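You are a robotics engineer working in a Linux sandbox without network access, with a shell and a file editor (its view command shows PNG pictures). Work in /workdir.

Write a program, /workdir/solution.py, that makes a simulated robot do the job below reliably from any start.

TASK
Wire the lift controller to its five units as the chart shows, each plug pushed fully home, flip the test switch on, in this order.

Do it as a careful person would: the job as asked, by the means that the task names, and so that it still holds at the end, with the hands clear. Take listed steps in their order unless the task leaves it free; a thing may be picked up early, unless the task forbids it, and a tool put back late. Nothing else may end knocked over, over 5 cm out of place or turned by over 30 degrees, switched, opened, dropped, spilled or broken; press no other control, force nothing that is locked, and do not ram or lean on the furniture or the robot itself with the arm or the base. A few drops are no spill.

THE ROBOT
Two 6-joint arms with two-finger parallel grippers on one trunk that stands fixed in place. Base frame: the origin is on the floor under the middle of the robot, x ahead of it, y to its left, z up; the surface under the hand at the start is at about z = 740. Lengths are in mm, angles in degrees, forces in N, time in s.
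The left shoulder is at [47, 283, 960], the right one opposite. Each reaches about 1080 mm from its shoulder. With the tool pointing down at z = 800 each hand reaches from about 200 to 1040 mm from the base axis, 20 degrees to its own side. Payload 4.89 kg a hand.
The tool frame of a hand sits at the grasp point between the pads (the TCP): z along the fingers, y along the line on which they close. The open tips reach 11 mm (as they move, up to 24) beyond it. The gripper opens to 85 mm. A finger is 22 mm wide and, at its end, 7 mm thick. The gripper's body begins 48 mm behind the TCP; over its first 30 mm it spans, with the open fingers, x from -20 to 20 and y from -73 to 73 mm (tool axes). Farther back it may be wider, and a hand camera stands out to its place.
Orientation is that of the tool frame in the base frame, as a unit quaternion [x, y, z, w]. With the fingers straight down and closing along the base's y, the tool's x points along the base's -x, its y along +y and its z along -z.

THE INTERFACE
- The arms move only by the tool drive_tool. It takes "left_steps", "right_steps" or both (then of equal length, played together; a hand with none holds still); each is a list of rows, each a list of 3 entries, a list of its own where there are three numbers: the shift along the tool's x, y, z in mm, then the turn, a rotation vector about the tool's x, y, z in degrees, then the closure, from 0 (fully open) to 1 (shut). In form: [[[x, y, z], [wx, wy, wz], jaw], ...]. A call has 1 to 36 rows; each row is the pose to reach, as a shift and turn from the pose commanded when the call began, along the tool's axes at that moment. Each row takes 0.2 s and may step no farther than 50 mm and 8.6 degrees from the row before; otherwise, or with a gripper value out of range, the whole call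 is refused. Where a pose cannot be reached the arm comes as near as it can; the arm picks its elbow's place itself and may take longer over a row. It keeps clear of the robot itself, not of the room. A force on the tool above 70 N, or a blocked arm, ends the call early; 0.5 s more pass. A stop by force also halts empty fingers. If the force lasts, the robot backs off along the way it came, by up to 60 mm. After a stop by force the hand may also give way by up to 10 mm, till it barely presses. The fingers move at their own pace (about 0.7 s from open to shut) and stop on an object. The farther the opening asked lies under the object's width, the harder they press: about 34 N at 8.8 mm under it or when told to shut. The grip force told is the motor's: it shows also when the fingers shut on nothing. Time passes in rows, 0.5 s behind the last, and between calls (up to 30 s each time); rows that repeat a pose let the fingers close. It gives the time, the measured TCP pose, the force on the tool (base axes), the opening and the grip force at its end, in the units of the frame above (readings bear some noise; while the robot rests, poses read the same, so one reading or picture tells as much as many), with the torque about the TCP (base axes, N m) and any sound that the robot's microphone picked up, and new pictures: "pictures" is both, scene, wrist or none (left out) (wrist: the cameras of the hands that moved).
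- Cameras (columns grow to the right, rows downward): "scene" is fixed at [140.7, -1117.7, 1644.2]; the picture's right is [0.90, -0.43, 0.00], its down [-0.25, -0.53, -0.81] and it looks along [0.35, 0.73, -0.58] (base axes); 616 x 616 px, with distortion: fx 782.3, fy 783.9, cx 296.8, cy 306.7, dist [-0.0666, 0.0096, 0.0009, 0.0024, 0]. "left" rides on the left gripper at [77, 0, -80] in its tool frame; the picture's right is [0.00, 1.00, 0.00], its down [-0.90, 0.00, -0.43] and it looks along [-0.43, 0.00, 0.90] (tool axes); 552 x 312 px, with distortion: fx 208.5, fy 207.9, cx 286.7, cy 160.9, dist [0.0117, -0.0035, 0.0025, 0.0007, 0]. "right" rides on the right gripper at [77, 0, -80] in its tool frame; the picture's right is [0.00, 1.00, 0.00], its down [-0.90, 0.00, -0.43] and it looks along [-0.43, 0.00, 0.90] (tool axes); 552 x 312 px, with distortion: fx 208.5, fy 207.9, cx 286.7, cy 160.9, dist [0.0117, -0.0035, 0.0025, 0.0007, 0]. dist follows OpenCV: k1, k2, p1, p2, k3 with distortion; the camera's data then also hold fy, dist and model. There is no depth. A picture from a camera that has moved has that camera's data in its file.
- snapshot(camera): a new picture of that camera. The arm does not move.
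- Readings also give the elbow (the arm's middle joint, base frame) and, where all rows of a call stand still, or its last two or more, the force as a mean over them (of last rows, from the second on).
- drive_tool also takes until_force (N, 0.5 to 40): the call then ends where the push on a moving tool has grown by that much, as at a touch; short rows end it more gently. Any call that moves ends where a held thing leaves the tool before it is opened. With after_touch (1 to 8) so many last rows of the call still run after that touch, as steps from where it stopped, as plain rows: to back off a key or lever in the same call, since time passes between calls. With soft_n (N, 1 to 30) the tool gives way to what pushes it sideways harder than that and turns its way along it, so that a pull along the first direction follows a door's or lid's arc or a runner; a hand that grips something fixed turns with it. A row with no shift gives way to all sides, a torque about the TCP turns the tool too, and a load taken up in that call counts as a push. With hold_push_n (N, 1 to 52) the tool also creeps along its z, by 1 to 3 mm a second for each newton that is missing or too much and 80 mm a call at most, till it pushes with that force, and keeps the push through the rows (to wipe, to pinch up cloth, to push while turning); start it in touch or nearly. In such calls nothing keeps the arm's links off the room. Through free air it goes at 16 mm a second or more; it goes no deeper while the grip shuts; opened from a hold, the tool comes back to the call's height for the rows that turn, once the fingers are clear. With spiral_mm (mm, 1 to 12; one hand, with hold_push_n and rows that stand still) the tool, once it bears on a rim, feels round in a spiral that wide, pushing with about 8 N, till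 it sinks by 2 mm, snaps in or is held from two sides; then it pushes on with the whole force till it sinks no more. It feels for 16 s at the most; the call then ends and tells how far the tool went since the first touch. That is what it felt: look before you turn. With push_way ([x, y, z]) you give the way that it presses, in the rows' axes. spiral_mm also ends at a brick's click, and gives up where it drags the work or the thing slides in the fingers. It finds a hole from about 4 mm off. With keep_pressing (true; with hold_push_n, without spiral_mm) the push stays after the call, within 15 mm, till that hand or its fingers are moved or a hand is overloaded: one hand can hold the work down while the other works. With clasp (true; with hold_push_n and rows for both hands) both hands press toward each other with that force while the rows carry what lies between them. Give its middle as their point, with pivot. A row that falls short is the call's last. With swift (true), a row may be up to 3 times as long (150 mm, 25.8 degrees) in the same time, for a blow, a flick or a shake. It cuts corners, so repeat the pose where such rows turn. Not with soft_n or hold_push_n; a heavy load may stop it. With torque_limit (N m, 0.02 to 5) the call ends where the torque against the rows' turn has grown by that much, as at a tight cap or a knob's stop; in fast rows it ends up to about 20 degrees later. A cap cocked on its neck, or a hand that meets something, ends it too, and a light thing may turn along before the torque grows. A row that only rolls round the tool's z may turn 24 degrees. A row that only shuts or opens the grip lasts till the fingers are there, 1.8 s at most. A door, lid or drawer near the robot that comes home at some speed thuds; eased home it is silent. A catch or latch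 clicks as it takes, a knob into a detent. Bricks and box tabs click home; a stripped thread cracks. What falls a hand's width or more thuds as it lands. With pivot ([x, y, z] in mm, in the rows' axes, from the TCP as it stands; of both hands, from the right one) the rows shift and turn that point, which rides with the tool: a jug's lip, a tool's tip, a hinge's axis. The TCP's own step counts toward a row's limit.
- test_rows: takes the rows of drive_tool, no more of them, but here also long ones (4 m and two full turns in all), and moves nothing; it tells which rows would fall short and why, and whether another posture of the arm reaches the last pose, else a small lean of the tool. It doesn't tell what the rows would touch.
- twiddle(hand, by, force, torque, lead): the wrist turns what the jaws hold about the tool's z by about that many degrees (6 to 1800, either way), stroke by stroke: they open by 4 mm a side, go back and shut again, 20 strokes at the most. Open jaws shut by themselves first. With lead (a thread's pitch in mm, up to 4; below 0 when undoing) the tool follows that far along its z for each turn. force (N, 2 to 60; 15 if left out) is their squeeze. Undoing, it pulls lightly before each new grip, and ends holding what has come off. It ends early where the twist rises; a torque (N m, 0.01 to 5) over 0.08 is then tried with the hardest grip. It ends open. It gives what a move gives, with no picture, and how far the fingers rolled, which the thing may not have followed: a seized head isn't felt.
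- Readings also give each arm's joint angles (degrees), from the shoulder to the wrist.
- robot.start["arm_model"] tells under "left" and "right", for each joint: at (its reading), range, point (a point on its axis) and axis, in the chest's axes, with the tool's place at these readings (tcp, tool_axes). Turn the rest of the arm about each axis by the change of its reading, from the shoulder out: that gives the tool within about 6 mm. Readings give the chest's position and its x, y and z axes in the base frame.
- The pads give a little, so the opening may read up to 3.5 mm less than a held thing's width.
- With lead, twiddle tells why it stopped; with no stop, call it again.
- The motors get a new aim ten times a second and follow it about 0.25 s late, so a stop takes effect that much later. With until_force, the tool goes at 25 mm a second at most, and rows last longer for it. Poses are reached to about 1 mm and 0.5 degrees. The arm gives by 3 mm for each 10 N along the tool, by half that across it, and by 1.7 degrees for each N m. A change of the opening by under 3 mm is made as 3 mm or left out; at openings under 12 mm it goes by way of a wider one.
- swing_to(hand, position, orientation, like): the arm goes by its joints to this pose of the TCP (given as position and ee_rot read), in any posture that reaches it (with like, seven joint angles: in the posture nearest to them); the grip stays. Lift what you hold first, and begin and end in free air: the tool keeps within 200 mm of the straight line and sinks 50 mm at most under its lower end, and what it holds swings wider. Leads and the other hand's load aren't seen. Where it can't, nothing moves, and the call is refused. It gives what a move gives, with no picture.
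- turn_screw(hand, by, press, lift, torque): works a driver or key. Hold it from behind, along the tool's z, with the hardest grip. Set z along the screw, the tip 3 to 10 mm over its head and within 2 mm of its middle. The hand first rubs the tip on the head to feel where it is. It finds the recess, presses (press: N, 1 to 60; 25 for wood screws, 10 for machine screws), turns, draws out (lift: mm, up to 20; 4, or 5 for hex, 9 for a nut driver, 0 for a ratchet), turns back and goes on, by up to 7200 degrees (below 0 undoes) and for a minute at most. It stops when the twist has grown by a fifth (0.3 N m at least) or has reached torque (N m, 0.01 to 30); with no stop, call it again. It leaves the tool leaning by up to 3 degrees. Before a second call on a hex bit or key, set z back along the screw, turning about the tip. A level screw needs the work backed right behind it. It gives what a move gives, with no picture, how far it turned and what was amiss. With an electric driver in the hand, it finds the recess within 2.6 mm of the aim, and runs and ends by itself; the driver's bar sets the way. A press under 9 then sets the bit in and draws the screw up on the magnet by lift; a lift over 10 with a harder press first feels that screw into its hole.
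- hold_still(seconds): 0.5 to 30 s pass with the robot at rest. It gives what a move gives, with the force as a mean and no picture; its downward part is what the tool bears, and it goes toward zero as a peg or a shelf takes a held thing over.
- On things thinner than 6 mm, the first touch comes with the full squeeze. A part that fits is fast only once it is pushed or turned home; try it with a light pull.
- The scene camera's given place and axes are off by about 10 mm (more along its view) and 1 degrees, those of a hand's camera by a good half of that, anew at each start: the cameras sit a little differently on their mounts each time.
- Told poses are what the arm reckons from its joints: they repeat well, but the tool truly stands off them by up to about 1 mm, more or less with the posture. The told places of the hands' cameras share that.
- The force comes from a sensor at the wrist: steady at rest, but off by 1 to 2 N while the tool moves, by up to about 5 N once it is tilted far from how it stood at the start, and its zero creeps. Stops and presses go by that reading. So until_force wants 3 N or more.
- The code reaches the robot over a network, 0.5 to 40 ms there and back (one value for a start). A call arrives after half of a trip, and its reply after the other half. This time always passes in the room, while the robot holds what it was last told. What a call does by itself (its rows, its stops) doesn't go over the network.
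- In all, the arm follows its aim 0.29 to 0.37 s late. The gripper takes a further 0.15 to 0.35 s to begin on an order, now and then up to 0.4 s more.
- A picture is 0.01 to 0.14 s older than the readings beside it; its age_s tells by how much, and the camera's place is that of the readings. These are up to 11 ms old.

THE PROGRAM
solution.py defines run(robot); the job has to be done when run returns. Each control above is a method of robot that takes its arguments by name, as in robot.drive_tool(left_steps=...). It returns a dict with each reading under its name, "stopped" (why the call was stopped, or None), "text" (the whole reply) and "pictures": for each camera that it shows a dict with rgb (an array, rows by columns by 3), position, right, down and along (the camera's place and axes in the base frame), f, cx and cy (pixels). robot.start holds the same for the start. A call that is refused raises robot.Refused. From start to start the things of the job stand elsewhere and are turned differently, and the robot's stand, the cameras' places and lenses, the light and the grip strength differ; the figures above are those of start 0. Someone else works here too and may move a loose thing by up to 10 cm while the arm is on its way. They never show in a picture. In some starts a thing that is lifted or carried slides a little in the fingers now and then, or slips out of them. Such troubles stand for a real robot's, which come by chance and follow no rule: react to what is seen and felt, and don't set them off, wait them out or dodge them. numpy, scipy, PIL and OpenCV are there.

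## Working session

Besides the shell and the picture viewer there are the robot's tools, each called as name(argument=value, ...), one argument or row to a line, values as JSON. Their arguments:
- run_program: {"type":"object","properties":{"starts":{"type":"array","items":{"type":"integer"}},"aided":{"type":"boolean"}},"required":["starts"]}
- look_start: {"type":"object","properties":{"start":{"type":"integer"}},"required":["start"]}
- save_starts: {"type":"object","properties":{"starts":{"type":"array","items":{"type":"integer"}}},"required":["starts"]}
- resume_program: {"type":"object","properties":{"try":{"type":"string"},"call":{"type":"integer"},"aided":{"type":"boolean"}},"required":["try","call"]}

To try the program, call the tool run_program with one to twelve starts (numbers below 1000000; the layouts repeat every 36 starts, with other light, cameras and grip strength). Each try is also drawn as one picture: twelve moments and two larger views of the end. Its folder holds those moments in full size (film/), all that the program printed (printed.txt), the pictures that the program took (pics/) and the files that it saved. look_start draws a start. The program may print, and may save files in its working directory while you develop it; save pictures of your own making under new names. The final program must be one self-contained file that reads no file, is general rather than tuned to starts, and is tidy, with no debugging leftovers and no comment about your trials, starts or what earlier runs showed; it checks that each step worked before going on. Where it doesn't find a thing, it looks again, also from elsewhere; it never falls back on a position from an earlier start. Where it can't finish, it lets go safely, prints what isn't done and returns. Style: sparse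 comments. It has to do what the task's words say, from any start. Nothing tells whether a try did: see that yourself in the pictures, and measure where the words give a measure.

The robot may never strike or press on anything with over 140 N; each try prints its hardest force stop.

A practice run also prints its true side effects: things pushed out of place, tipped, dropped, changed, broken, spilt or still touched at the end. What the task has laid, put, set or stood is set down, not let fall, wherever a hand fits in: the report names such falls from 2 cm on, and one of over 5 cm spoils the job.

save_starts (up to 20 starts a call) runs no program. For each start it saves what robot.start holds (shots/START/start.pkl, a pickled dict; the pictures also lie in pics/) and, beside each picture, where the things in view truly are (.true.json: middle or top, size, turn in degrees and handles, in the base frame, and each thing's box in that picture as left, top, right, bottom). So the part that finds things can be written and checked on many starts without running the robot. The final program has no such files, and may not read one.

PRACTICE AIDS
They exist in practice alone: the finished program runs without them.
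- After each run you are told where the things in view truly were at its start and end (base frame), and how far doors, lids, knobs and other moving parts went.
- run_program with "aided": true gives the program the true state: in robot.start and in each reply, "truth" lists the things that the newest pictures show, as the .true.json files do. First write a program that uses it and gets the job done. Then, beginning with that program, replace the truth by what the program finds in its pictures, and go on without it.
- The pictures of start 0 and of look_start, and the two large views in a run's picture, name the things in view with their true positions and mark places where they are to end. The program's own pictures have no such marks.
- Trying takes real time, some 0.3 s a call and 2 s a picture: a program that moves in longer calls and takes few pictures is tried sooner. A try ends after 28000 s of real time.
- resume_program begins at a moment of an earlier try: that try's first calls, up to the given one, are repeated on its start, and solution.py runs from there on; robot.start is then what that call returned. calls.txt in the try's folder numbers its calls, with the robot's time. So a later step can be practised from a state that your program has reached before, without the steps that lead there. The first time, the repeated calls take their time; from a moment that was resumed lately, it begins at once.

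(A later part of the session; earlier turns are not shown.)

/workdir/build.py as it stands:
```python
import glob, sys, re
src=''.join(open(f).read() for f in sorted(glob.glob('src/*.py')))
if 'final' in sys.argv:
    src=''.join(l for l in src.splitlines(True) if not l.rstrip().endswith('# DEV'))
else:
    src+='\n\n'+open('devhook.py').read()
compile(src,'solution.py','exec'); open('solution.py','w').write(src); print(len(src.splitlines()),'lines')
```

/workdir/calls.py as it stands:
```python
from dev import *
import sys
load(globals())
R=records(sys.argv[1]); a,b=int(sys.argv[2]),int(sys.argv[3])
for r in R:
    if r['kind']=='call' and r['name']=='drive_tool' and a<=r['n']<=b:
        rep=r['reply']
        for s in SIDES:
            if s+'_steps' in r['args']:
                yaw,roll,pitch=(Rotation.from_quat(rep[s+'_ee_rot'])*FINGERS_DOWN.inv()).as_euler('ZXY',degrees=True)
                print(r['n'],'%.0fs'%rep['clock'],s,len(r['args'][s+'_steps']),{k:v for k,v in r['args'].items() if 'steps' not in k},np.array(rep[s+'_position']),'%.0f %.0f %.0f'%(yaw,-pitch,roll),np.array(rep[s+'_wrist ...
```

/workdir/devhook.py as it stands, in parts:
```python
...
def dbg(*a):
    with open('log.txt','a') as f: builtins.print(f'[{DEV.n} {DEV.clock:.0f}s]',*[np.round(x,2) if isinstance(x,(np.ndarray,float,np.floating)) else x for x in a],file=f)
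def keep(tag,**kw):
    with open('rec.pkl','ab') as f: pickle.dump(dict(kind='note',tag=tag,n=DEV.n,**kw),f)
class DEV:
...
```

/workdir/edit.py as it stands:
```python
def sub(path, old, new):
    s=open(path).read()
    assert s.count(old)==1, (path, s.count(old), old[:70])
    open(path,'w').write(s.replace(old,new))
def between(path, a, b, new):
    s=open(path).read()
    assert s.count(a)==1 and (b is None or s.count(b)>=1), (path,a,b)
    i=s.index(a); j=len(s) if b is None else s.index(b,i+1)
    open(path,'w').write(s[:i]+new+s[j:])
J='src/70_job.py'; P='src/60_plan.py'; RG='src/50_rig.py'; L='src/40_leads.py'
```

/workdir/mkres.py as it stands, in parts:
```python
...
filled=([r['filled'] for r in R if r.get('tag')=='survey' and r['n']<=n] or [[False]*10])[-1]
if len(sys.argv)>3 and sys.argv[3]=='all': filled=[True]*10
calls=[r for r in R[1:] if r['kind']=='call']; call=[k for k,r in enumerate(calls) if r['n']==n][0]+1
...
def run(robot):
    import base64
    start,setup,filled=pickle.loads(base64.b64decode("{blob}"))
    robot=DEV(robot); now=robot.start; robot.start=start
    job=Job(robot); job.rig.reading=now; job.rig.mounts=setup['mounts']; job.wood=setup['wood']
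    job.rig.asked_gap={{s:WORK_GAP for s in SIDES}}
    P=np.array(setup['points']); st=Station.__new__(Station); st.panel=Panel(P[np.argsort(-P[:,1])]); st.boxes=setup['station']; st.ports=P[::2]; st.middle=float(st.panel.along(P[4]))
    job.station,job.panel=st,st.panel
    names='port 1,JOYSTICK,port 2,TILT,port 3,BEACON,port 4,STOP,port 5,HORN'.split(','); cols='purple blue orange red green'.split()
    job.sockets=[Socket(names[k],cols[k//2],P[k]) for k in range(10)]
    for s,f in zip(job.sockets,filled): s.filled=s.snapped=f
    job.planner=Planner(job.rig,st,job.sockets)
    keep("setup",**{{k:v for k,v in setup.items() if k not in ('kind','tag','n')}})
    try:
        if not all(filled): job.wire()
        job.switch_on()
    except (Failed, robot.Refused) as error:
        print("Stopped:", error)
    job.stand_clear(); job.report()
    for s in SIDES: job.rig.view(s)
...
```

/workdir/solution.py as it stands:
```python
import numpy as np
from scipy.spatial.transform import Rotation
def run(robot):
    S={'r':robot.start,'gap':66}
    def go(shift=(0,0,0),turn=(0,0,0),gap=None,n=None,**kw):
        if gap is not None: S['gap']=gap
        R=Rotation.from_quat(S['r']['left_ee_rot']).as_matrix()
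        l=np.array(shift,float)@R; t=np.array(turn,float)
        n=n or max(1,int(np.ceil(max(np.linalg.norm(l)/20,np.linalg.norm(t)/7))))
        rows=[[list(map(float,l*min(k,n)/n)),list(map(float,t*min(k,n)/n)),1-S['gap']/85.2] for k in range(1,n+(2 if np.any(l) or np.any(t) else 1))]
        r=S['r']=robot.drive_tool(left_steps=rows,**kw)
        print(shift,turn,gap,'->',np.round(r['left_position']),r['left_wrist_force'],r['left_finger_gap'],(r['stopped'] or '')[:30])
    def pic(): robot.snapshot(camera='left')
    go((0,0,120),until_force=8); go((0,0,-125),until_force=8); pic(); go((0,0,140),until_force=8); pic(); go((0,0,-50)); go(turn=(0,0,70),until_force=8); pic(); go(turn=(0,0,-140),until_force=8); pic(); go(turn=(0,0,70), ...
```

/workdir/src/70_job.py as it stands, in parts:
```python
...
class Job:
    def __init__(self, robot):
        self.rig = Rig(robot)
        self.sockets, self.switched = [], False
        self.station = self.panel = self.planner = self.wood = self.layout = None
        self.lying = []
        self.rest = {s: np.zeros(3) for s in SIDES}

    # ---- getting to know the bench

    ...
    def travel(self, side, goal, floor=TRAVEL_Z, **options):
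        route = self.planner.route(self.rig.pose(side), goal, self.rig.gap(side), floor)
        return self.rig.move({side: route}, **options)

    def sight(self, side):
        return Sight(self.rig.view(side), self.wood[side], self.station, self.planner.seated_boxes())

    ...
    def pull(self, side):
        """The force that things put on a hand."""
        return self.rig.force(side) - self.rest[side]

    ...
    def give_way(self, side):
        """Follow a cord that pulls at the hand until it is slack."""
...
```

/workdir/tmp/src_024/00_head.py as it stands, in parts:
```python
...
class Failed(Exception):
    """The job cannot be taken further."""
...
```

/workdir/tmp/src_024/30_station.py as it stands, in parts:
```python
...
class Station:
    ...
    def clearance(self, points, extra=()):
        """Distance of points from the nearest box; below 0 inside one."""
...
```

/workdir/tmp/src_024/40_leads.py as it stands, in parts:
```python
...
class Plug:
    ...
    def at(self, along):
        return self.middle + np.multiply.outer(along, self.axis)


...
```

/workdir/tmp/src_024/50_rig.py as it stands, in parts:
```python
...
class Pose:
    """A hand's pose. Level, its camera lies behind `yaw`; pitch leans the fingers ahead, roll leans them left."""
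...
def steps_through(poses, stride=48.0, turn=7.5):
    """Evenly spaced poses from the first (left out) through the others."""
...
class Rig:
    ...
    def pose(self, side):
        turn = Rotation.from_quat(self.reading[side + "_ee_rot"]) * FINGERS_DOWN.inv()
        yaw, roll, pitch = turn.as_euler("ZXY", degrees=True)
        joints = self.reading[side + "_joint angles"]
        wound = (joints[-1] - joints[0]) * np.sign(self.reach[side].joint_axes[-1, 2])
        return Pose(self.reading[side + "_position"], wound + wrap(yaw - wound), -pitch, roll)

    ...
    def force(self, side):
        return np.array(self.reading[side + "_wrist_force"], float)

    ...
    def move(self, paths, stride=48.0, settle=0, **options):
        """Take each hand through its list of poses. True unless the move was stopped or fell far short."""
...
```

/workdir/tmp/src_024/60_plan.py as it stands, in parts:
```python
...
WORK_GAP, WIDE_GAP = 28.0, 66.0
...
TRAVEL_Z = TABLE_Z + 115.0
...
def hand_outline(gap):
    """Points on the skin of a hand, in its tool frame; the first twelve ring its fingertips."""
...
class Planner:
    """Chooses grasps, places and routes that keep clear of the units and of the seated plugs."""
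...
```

View /workdir/tmp/a.png

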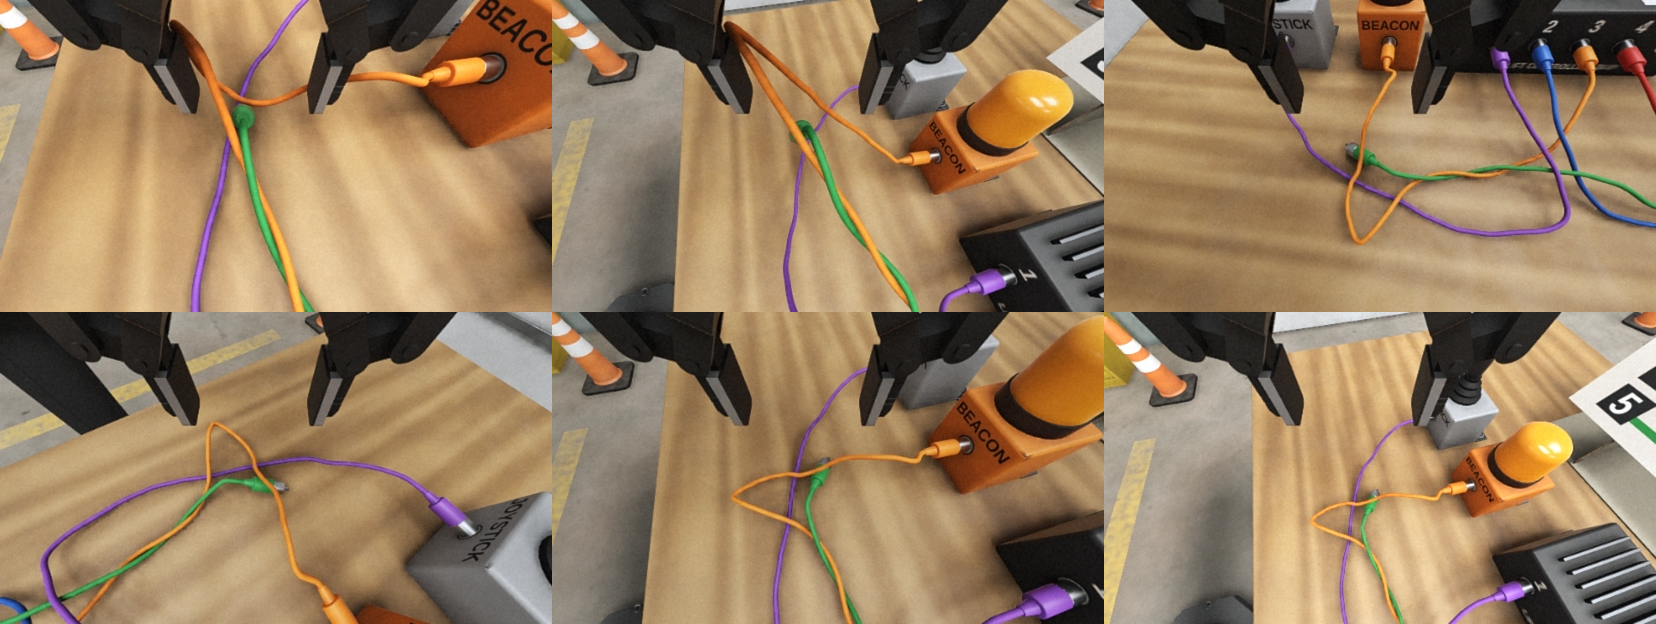

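```bash
cd /workdir && grep -n "travel(\|make_way\|Planner(" src/70_job.py && sed -n '/def find_station/,/def sight/p;/def let_go/,/def haul/p;/^def run/,$p' src/70_job.py
```

```text
67:            self.make_way(side, [self.station.middle + along])
75:                self.planner = Planner(self.rig, self.station, self.sockets)
86:    def make_way(self, side, alongs):
93:    def travel(self, side, goal, floor=TRAVEL_Z, **options):
105:                self.travel(side, poses[side], settle=1)
175:        self.travel(side, pose.shifted(45 * UP), settle=1)
237:        self.make_way(side, self.panel.along([p.position for p in [pose] + grasp.route]))
320:        self.make_way(side, [self.panel.along(pose.position)])
397:            self.make_way(side, [self.panel.along(socket.point)])
416:        self.make_way(side, self.panel.along([end.plug.middle, socket.point]))
436:        self.make_way(side, [self.panel.along(socket.point)])
492:        self.make_way(side, [self.panel.along(pivot)])
495:            self.travel(side, on_knob(pivot, angle, pitch).shifted(height * UP), settle=1)
520:            self.travel(side, poses[side])
    def find_station(self):
        panel, middle, views = self.find_row()
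        for shift in (0, 45, -45):
            for depth, along, height, yaw, pitch in ((-110, 275, 110, -45, 25), (-68, 265, 85, 0, 10),
                                                     (-68, 75, 85, 0, 10), (-110, 95, 110, 45, 25)):
                views += self.look_from({s: Pose(panel.at(depth, middle + shift + along - back, TABLE_Z + height),
                                                 panel.yaw + yaw, pitch) for s, back in zip(SIDES, (0, 370))})
                if len(views) in (4, 10):
                    panel = in_focus(views[2:], panel)
            points, mounts = survey_sockets(views, panel)
            dbg("sockets", points)  # DEV
            if len(points) == 10:
                self.rig.mounts, self.panel = mounts, Panel(points)
                above = self.look_from(self.survey_poses(self.panel.along(points).mean()))
                self.wood = {v.side: wood_colour(v, self.panel) for v in above}
                self.station = Station(points, views, self.wood)
                self.panel = self.station.panel
                if self.station.units:
                    return
        raise Failed("the controller and its five units were not made out")

    def find_wiring(self):
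        for side, depth, along, height, pitch in (("right", -25, -40, 270, 62), ("right", -45, -90, 290, 58),
                                                  ("right", -25, 10, 260, 66), ("left", -45, -10, 290, 60),
                                                  ("right", -90, -40, 300, 62)):
            self.make_way(side, [self.station.middle + along])
            pose = Pose(self.panel.at(depth, self.station.middle + along, TABLE_Z + height), self.panel.yaw, pitch)
            chart = read_chart(self.look_from({side: pose})[0], self.wood[side])
            dbg("chart", chart)  # DEV
            if chart:
                for number, (colour, name) in enumerate(chart):
                    self.sockets += [Socket(f"port {number + 1}", colour, self.station.ports[number]),
                                     Socket(name, colour, self.station.units[name])]
                self.planner = Planner(self.rig, self.station, self.sockets)
                keep("setup", points=[s.point for s in self.sockets], mounts=self.rig.mounts, wood=self.wood, station=vars(self.station)["boxes"])  # DEV
                return
        raise Failed("the chart could not be read")

    # ---- moving and looking

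    def survey_poses(self, middle, depth=-145, pitch=-5):
        return {s: Pose(self.panel.at(depth, middle + offset, TABLE_Z + 274), self.panel.yaw, pitch)
                for s, offset in zip(SIDES, (220, -220))}

    def make_way(self, side, alongs):
        """Take the other hand well clear of the places along the row where this one will work."""
        other, sign = ("right", -1) if side == "left" else ("left", 1)
        edge = max(sign * a for a in alongs) + 340
        if sign * self.panel.along(self.rig.pose(other).position) < edge:
            self.rig.move({other: [Pose(self.panel.at(-230, sign * max(edge, 250), TABLE_Z + 290), self.panel.yaw)]})

    def travel(self, side, goal, floor=TRAVEL_Z, **options):
        route = self.planner.route(self.rig.pose(side), goal, self.rig.gap(side), floor)
        return self.rig.move({side: route}, **options)

    def sight(self, side):
    def let_go(self, side, gap=WORK_GAP, lift=48):
        """Open the fingers and rise by feel; then spread them, which frees a cord caught at a knuckle."""
        top = self.rig.pose(side).position[2] + lift
        for attempt in range(8):
            self.rig.grip(side, gap)
            here = self.rig.pose(side)
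            risen = self.rig.move({side: [here.shifted((top - here.position[2]) * UP)]}, stride=16, settle=1,
                                  until_force=6 + attempt)
            free = risen and np.linalg.norm(self.pull(side)) < 2.5
            if not free:
                self.give_way(side)
            here = self.rig.pose(side)
            if here.position[2] > SOCKET_Z + 30 and self.planner.clearance(here, hand_outline(WIDE_GAP)) > 3:
                gap = WIDE_GAP
            if free:
                break
            top = min(top + 30, TABLE_Z + 250)
        self.rig.grip(side, gap)

    def haul(self, side, route):
def run(robot):
    robot = DEV(robot)  # DEV
    job = Job(robot)
    try:
        job.find_station()
        job.find_wiring()
        job.wire()
        job.switch_on()
    except Exception as error:
        print("Stopped:", error)
        dbg(__import__("traceback").format_exc())  # DEV
    try:
        job.stand_clear()
    except robot.Refused as error:
        print("The hands could not be taken clear:", error)
    job.report()
    dbg("END", [s.name for s in job.sockets if not s.filled], job.switched)  # DEV
    for s in SIDES: job.rig.view(s)  # DEV
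```

```bash
cd /workdir && python3 - <<'E'
from edit import *
sub(J,'''        self.rest = {s: np.zeros(3) for s in SIDES}
''','''        self.rest = {s: np.zeros(3) for s in SIDES}
        self.may_trail = {s: False for s in SIDES}
''')
sub(J,'''                if self.station.units:
                    return
''','''                if self.station.units:
                    self.planner = Planner(self.rig, self.station, self.sockets)
                    return
''')
sub(J,'''                self.planner = Planner(self.rig, self.station, self.sockets)
                keep(''','''                keep(''')
sub(J,'''            self.rig.move({other: [Pose(self.panel.at(-230, sign * max(edge, 250), TABLE_Z + 290), self.panel.yaw)]})
''','''            self.travel(other, Pose(self.panel.at(-230, sign * max(edge, 250), TABLE_Z + 290), self.panel.yaw))
''')
between(J,'    def travel(','    def sight(','''    def travel(self, side, goal, settle=0):
        """Take an empty hand to a pose. One that may trail a cord goes by feel until it is well above the table."""
        for retries in range(5, -1, -1):
            route = self.planner.route(self.rig.pose(side), goal, self.rig.gap(side), TRAVEL_Z)
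            guard = {"stride": 20, "until_force": 9} if self.may_trail[side] else {}
            if self.rig.move({side: route}, settle=settle, **guard):
                self.may_trail[side] &= goal.position[2] < TABLE_Z + 250
                return
            dbg("! travel held", self.pull(side), self.rig.pose(side).position, goal.position)  # DEV
            if np.linalg.norm(self.pull(side)) > 4:
                self.shake_off(side)
                if not retries:
                    raise Failed("a cord stays caught on a finger")

''')
sub(J,'''    def let_go(self, side, gap=WORK_GAP, lift=48):
        """Open the fingers and rise by feel; then spread them, which frees a cord caught at a knuckle."""
''','''    def shake_off(self, side):
        """Free a finger of a cord that it has hooked: go low, spread the fingers and turn the hand to and fro."""
        self.may_trail[side] = True
        self.give_way(side)
        here, gap, outline = self.rig.pose(side), self.rig.asked_gap[side], hand_outline(WIDE_GAP)
        yaws = self.panel.yaw + np.clip(here.yaw - self.panel.yaw + np.array([0, 75, -75, 0]), -130, 130)
        for height in np.arange(SOCKET_Z + 30, here.position[2] + 15, 15):
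            swing = [Pose([*here.position[:2], height], yaw) for yaw in yaws]
            if all(self.planner.clearance(p, outline) > 5 for p in steps_through([here] + swing, 20, 15)):
                dbg("! shake", here.position, height)  # DEV
                self.rig.asked_gap[side] = WIDE_GAP
                self.rig.move({side: swing}, stride=20, until_force=12)
                self.rig.asked_gap[side] = gap
                return

    def let_go(self, side, gap=WORK_GAP, lift=48):
        """Open the fingers and rise by feel; then spread them, which frees a cord caught at a knuckle."""
        self.may_trail[side] = True
''')
sub(J,'except robot.Refused as error:','except (Failed, robot.Refused) as error:')
E
sed -e "s/if len(sys.argv)>3 and sys.argv\[3\]=='all': filled=\[True\]\*10/filled=[k!=8 for k in range(10)]/" -e "s/    keep(\"setup\"/    job.may_trail['left']=True; job.rig.asked_gap['left']=WIDE_GAP; job.rest={s:np.array([0.7,-0.5,-0.5]) if s=='left' else job.rig.force(s) for s in SIDES}\n    keep(\"setup\"/" mkres.py > mkres130.py && python3 mkres130.py runs/025_start130 100
```

```text
Traceback (most recent call last):
  File "/workdir/mkres130.py", line 24, in <module>
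    job.may_trail['left']=True; job.rig.asked_gap['left']=WIDE_GAP; job.rest={s:np.array([0.7,-0.5,-0.5]) if s=='left' else job.rig.force(s) for s in SIDES}
                                                                              ^
NameError: name 's' is not defined
```

resume_program(
  try="024_start130",
  call=413,
)

```text
start 130: the program ran to its end; ended at 749 s after 14 calls; force stops 0; side effects: none; picture: runs/030_start130/film.png
truly, at the start (base frame, mm): red lead middle [590.0, -156.0, 744.0]; red plug middle [570.0, 136.0, 747.0], turned 1.0 degrees; red plug middle [623.0, -445.0, 747.0], turned -168.0 degrees; blue lead middle [593.0, 6.0, 744.0]; blue plug middle [575.0, 297.0, 747.0], turned -176.0 degrees; blue plug middle [653.0, -272.0, 747.0], turned 31.0 degrees; green lead middle [736.0, -100.0, 744.0]; green plug middle [799.0, 186.0, 747.0], turned 160.0 degrees; green plug middle [692.0, -390.0, 747.0], turned -7.0 degrees; orange lead middle [750.0, -29.0, 744.0]; orange plug middle [745.0, -316.0, 747.0], turned 180.0 degrees; orange plug middle [785.0, 256.0, 747.0], turned 1.0 degrees; purple lead middle [712.0, 64.0, 743.0]; purple plug middle [725.0, -227.0, 748.0], turned -161.0 degrees; purple plug middle [706.0, 357.0, 747.0], turned 3.0 degrees; test switch middle [865.0, -75.0, 833.0], turned to 0.0 degrees (shut 0.0, open 90.0)
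truly, at the end (base frame, mm): red lead middle [666.0, -212.0, 759.0]; red plug middle [799.0, -45.0, 785.0], turned -89.0 degrees; red plug middle [799.0, -375.0, 785.0], turned -93.0 degrees; blue lead middle [673.0, -108.0, 759.0]; blue plug middle [799.0, 45.0, 785.0], turned -93.0 degrees; blue plug middle [799.0, -285.0, 785.0], turned 97.0 degrees; green lead middle [666.0, -27.0, 759.0]; green plug middle [678.0, 233.0, 752.0], turned -47.0 degrees; green plug middle [799.0, -195.0, 785.0], turned 95.0 degrees; orange lead middle [678.0, 155.0, 765.0]; orange plug middle [798.0, 1.0, 785.0], turned -84.0 degrees; orange plug middle [797.0, 216.0, 786.0], turned -77.0 degrees; purple lead middle [672.0, 175.0, 760.0]; purple plug middle [799.0, 90.0, 785.0], turned -90.0 degrees; purple plug middle [799.0, 345.0, 785.0], turned -82.0 degrees; test switch middle [865.0, -75.0, 833.0], turned to 0.0 degrees (shut 0.0, open 90.0)
truly, parts that move: test switch turns from 0 (shut) to 90 (open) degrees: 0 at the start, 0 to 0 on the way, 0 at the end
(0, 0, 120) (0, 0, 0) None -> [665. 228. 922.] [4.0, -3.5, -4.6] 65.7 stopped in row 3 (left hand): 
(0, 0, -125) (0, 0, 0) None -> [664. 230. 798.] [1.0, -0.4, -1.0] 66.3 
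(0, 0, 140) (0, 0, 0) None -> [665. 228. 922.] [4.0, -3.6, -4.9] 65.7 stopped in row 7 (left hand): 
(0, 0, -50) (0, 0, 0) None -> [664. 230. 873.] [0.5, -0.3, -0.6] 66.3 
(0, 0, 0) (0, 0, 70) None -> [664. 230. 873.] [0.6, -0.4, -0.3] 66.3 
(0, 0, 0) (0, 0, -140) None -> [664. 230. 873.] [0.7, -0.5, -0.8] 66.3 
(0, 0, 0) (0, 0, 70) None -> [664. 230. 873.] [0.8, -0.3, -0.3] 66.3 
(0, 0, 100) (0, 0, 0) None -> [664. 230. 973.] [0.9, -0.6, -0.8] 66.3
```

```bash
cd /workdir && d=$(ls -d runs/*_start130 | tail -1); echo $d; cut -c1-170 $d/log.txt | head -70; python3 calls.py $d 1 14
```

```text
runs/030_start130cut: runs/030_start130/log.txt: No such file or directory
Traceback (most recent call last):
  File "/workdir/calls.py", line 4, in <module>
    R=records(sys.argv[1]); a,b=int(sys.argv[2]),int(sys.argv[3])
  File "/workdir/dev.py", line 31, in records
    with open(d+'/rec.pkl','rb') as f:
         ~~~~^^^^^^^^^^^^^^^^^^^
FileNotFoundError: [Errno 2] No such file or directory: 'runs/030_start130/rec.pkl'
```

```bash
cd /workdir && python3 - <<'E'
s=open('mkres130.py').read()
s=s.replace("job.rest={s:np.array([0.7,-0.5,-0.5]) if s=='left' else job.rig.force(s) for s in SIDES}","job.rest=dict(left=np.array([0.7,-0.5,-0.5]),right=job.rig.force('right'))")
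open('mkres130.py','w').write(s)
E
python3 mkres130.py runs/025_start130 100 all && grep -c "shake_off" solution.py && tail -22 solution.py | cut -c1-160
```

```text
call 139 [True, True, True, True, True, True, True, True, False, True]
2

def run(robot):
    import base64
    start,setup,filled=pickle.loads(base64.b64decode("gASVzBIAAAAAAAB9lCiMB3N0b3BwZWSUTowEdGV4dJRYmAIAAGNsb2NrOiAwLjAKbGVmdF9wb3NpdGlvbjogWzUyNC42LCAxOTcuNiwgMT
    robot=DEV(robot); now=robot.start; robot.start=start
    job=Job(robot); job.rig.reading=now; job.rig.mounts=setup['mounts']; job.wood=setup['wood']
    job.rig.asked_gap={s:WORK_GAP for s in SIDES}
    P=np.array(setup['points']); st=Station.__new__(Station); st.panel=Panel(P[np.argsort(-P[:,1])]); st.boxes=setup['station']; st.ports=P[::2]; st.middle=floa
    job.station,job.panel=st,st.panel
    names='port 1,JOYSTICK,port 2,TILT,port 3,BEACON,port 4,STOP,port 5,HORN'.split(','); cols='purple blue orange red green'.split()
    job.sockets=[Socket(names[k],cols[k//2],P[k]) for k in range(10)]
    for s,f in zip(job.sockets,filled): s.filled=s.snapped=f
    job.planner=Planner(job.rig,st,job.sockets)
    job.may_trail['left']=True; job.rig.asked_gap['left']=WIDE_GAP; job.rest=dict(left=np.array([0.7,-0.5,-0.5]),right=job.rig.force('right'))
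    keep("setup",**{k:v for k,v in setup.items() if k not in ('kind','tag','n')})
    try:
        if not all(filled): job.wire()
        job.switch_on()
    except (Failed, robot.Refused) as error:
        print("Stopped:", error)
    job.stand_clear(); job.report()
    for s in SIDES: job.rig.view(s)
```

resume_program(
  try="024_start130",
  call=413,
)

```text
start 130: the program ran to its end; ended at 877 s after 77 calls; force stops 0; side effects: none; picture: runs/031_start130/film.png
truly, at the start (base frame, mm): red lead middle [590.0, -156.0, 744.0]; red plug middle [570.0, 136.0, 747.0], turned 1.0 degrees; red plug middle [623.0, -445.0, 747.0], turned -168.0 degrees; blue lead middle [593.0, 6.0, 744.0]; blue plug middle [575.0, 297.0, 747.0], turned -176.0 degrees; blue plug middle [653.0, -272.0, 747.0], turned 31.0 degrees; green lead middle [736.0, -100.0, 744.0]; green plug middle [799.0, 186.0, 747.0], turned 160.0 degrees; green plug middle [692.0, -390.0, 747.0], turned -7.0 degrees; orange lead middle [750.0, -29.0, 744.0]; orange plug middle [745.0, -316.0, 747.0], turned 180.0 degrees; orange plug middle [785.0, 256.0, 747.0], turned 1.0 degrees; purple lead middle [712.0, 64.0, 743.0]; purple plug middle [725.0, -227.0, 748.0], turned -161.0 degrees; purple plug middle [706.0, 357.0, 747.0], turned 3.0 degrees; test switch middle [865.0, -75.0, 833.0], turned to 0.0 degrees (shut 0.0, open 90.0)
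truly, at the end (base frame, mm): red lead middle [666.0, -214.0, 759.0]; red plug middle [799.0, -45.0, 785.0], turned -89.0 degrees; red plug middle [799.0, -375.0, 785.0], turned -93.0 degrees; blue lead middle [672.0, -133.0, 760.0]; blue plug middle [799.0, 45.0, 785.0], turned -88.0 degrees; blue plug middle [799.0, -285.0, 785.0], turned 98.0 degrees; green lead middle [668.0, -100.0, 763.0]; green plug middle [798.0, -89.0, 786.0], turned -91.0 degrees; green plug middle [799.0, -195.0, 785.0], turned 95.0 degrees; orange lead middle [733.0, 65.0, 789.0]; orange plug middle [798.0, 0.0, 785.0], turned -98.0 degrees; orange plug middle [797.0, 215.0, 785.0], turned -84.0 degrees; purple lead middle [709.0, 140.0, 771.0]; purple plug middle [799.0, 90.0, 785.0], turned -92.0 degrees; purple plug middle [799.0, 344.0, 785.0], turned -85.0 degrees; test switch middle [865.0, -75.0, 833.0], turned to 90.0 degrees (shut 0.0, open 90.0)
truly, parts that move: test switch turns from 0 (shut) to 90 (open) degrees: 0 at the start, 0 to 90 on the way, 90 at the end
All five leads are in and the test switch is on.
```

```bash
cd /workdir && d=$(ls -d runs/*_start130 | tail -1); echo $d; cut -c1-170 $d/log.txt | head -70; python3 calls.py $d 1 14 | cut -c1-220
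```

```text
runs/031_start130
[1 722s] ! travel held [ 2.1 -3.3 -5.1] [667.7 221.2 953.5] [ 669.57  219.44 1014.  ]
[1 722s] ! giving way [ 2.1 -3.3 -0. ]
[2 723s] ! shake [675.  210.1 954.6] 815.0
[6 748s] survey 
      green [668.55 204.52 747.5 ] 53 s=1.38
[6 748s]   clutter green [668.55 204.52 747.5 ] 0.0 0.05 91.5
[6 748s]   option port 5 green 3.13 left firm=True -0.07 [53.47  3.    0.  ] 22
[6 748s] === doing port 5 green left plug
[8 753s] close-up [(array([668.48, 206.02, 747.5 ]), 52, np.float64(1.55))]
[8 753s]   clutter green [668.48 206.02 747.5 ] 0.0 0.07 91.5
[11 758s] lowered -0.04 [-1.06  0.   17.38] 6.62 [51.49  2.92 -0.01]
[12 759s] gripped 14.7 32.6
[12 759s] in hand -0.0
[13 775s] carried True 14.7 [-0.3  0.6 -0.5]
[13 775s] in hand 1.0
[20 785s] pressed port 5 -2.4:0 1.9:1 4.0:4 5.4:8 5.9:13 6.0:15 6.3:17 [-17.3   3.3   3.3]
[26 792s]    >> ['heard: snap']
[27 793s] pressed port 5 6.2:4 6.3:11 6.3:18 6.7:22 7.6:27 snap 11.2:20 11.2:24 [-24.3   4.3   1.1]
[31 800s] seated? port 5 -0.2 True
[31 800s] === doing inspection
[33 820s] seated? STOP -0.0 True
[34 822s] seated? TILT -0.0 True
[35 824s] seated? HORN -0.0 True
[36 826s] seated? port 5 0.8 True
[38 828s] seated? port 4 0.4 True
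[40 831s] seated? port 3 -0.4 True
[42 837s] seated? port 2 -0.4 True
[43 838s] seated? port 1 -0.4 True
[44 840s] seated? BEACON -1.6 True
[45 842s] seated? JOYSTICK -0.2 True
[46 845s] pointer (np.float64(0.9971590638160706), 42.05010585615486)
[51 854s]    >> ['heard: click', 'stopped in row 15 (right hand): the torque grew by the amount asked; the commanded pose is now the measured one']
[51 854s] turned [-45.28   0.04  -0.11] [-0.08, 0.16, 0.45]
[55 861s] pointer (np.float64(0.9083389043807983), -41.94989414384514)
1 722s left 12 {'until_force': 9} [667.7 221.2 953.5] 31 -2 0 [ 2.8 -3.8 -5.6] 27.9 stopped in row 8 (left hand): the force on the tool changed by as much as was asked; the commanded pose now lies on the row's line, as f
2 723s left 3 {} [675.  210.1 954.6] 31 -2 0 [ 1.1 -1.  -3. ] 27.9 
3 735s left 36 {'until_force': 12} [675.1 210.3 815.6] -37 0 -0 [ 0.3 -0.3 -1. ] 66.0 
4 738s left 12 {'until_force': 12} [675.1 210.3 815.6] 31 0 -0 [ 1.  -0.2  0. ] 66.0 
5 747s left 11 {'until_force': 9} [ 669.9  218.7 1013.6] 0 -5 0 [ 0.6 -0.2 -0.6] 27.9 
6 748s right 6 {} [ 669.2 -220.3 1013.6] -0 -5 0 [0.6 0.9 0.7] 28.5 
7 751s right 5 {} [ 585.1 -431.6 1030.5] 0 0 0 [0.9 1.3 0.4] 28.5 
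8 753s left 10 {} [666.6 203.1 809.9] 53 3 -0 [ 1.   0.1 -0.5] 21.9 
9 754s left 3 {} [667.5 205.  794.3] 52 3 -0 [ 0.9 -0.5 -0.7] 21.9 
10 756s left 5 {'until_force': 5} [667.6 203.9 773.3] 52 3 -0 [ 1.1 -0.4 -0.3] 21.9 
11 758s left 5 {'until_force': 4} [667.4 204.4 764.8] 51 3 -0 [ 1.3 -0.2 -0.5] 21.9 
12 759s left 1 {} [667.4 204.2 765.1] 51 3 0 [ 1.3 -1.1  0.5] 14.7 
13 775s left 21 {'until_force': 7} [756.4 -89.8 839.1] 0 3 -0 [ 0.7  0.7 -1. ] 14.7 
14 778s left 5 {'until_force': 7} [777.9 -90.2 801.8] -0 3 0 [ 0.6  0.3 -0.5] 14.7 
```

```bash
cd /workdir && python3 build.py final && cp solution.py tmp/final_032.py && cp -r src tmp/src_032 && diff tmp/final_024.py solution.py; grep -nE "dbg|keep\(|DEV|open\(" solution.py; python3 -m pyflakes solution.py 2>&1 | head; awk 'length>120' solution.py | wc -l
```

```text
1708 lines
1192a1193
>         self.may_trail = {s: False for s in SIDES}
1229a1231
>                     self.planner = Planner(self.rig, self.station, self.sockets)
1244d1245
<                 self.planner = Planner(self.rig, self.station, self.sockets)
1259c1260
<             self.rig.move({other: [Pose(self.panel.at(-230, sign * max(edge, 250), TABLE_Z + 290), self.panel.yaw)]})
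---
>             self.travel(other, Pose(self.panel.at(-230, sign * max(edge, 250), TABLE_Z + 290), self.panel.yaw))
1261,1263c1262,1273
<     def travel(self, side, goal, floor=TRAVEL_Z, **options):
<         route = self.planner.route(self.rig.pose(side), goal, self.rig.gap(side), floor)
<         return self.rig.move({side: route}, **options)
---
>     def travel(self, side, goal, settle=0):
>         """Take an empty hand to a pose. One that may trail a cord goes by feel until it is well above the table."""
>         for retries in range(5, -1, -1):
>             route = self.planner.route(self.rig.pose(side), goal, self.rig.gap(side), TRAVEL_Z)
>             guard = {"stride": 20, "until_force": 9} if self.may_trail[side] else {}
>             if self.rig.move({side: route}, settle=settle, **guard):
>                 self.may_trail[side] &= goal.position[2] < TABLE_Z + 250
>                 return
>             if np.linalg.norm(self.pull(side)) > 4:
>                 self.shake_off(side)
>                 if not retries:
>                     raise Failed("a cord stays caught on a finger")
1359a1370,1383
>     def shake_off(self, side):
>         """Free a finger of a cord that it has hooked: go low, spread the fingers and turn the hand to and fro."""
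>         self.may_trail[side] = True
>         self.give_way(side)
>         here, gap, outline = self.rig.pose(side), self.rig.asked_gap[side], hand_outline(WIDE_GAP)
>         yaws = self.panel.yaw + np.clip(here.yaw - self.panel.yaw + np.array([0, 75, -75, 0]), -130, 130)
>         for height in np.arange(SOCKET_Z + 30, here.position[2] + 15, 15):
>             swing = [Pose([*here.position[:2], height], yaw) for yaw in yaws]
>             if all(self.planner.clearance(p, outline) > 5 for p in steps_through([here] + swing, 20, 15)):
>                 self.rig.asked_gap[side] = WIDE_GAP
>                 self.rig.move({side: swing}, stride=20, until_force=12)
>                 self.rig.asked_gap[side] = gap
>                 return
> 
1361a1386
>         self.may_trail[side] = True
1681c1706
<     except robot.Refused as error:
---
>     except (Failed, robot.Refused) as error:
python3.13: No module named pyflakes
0
```

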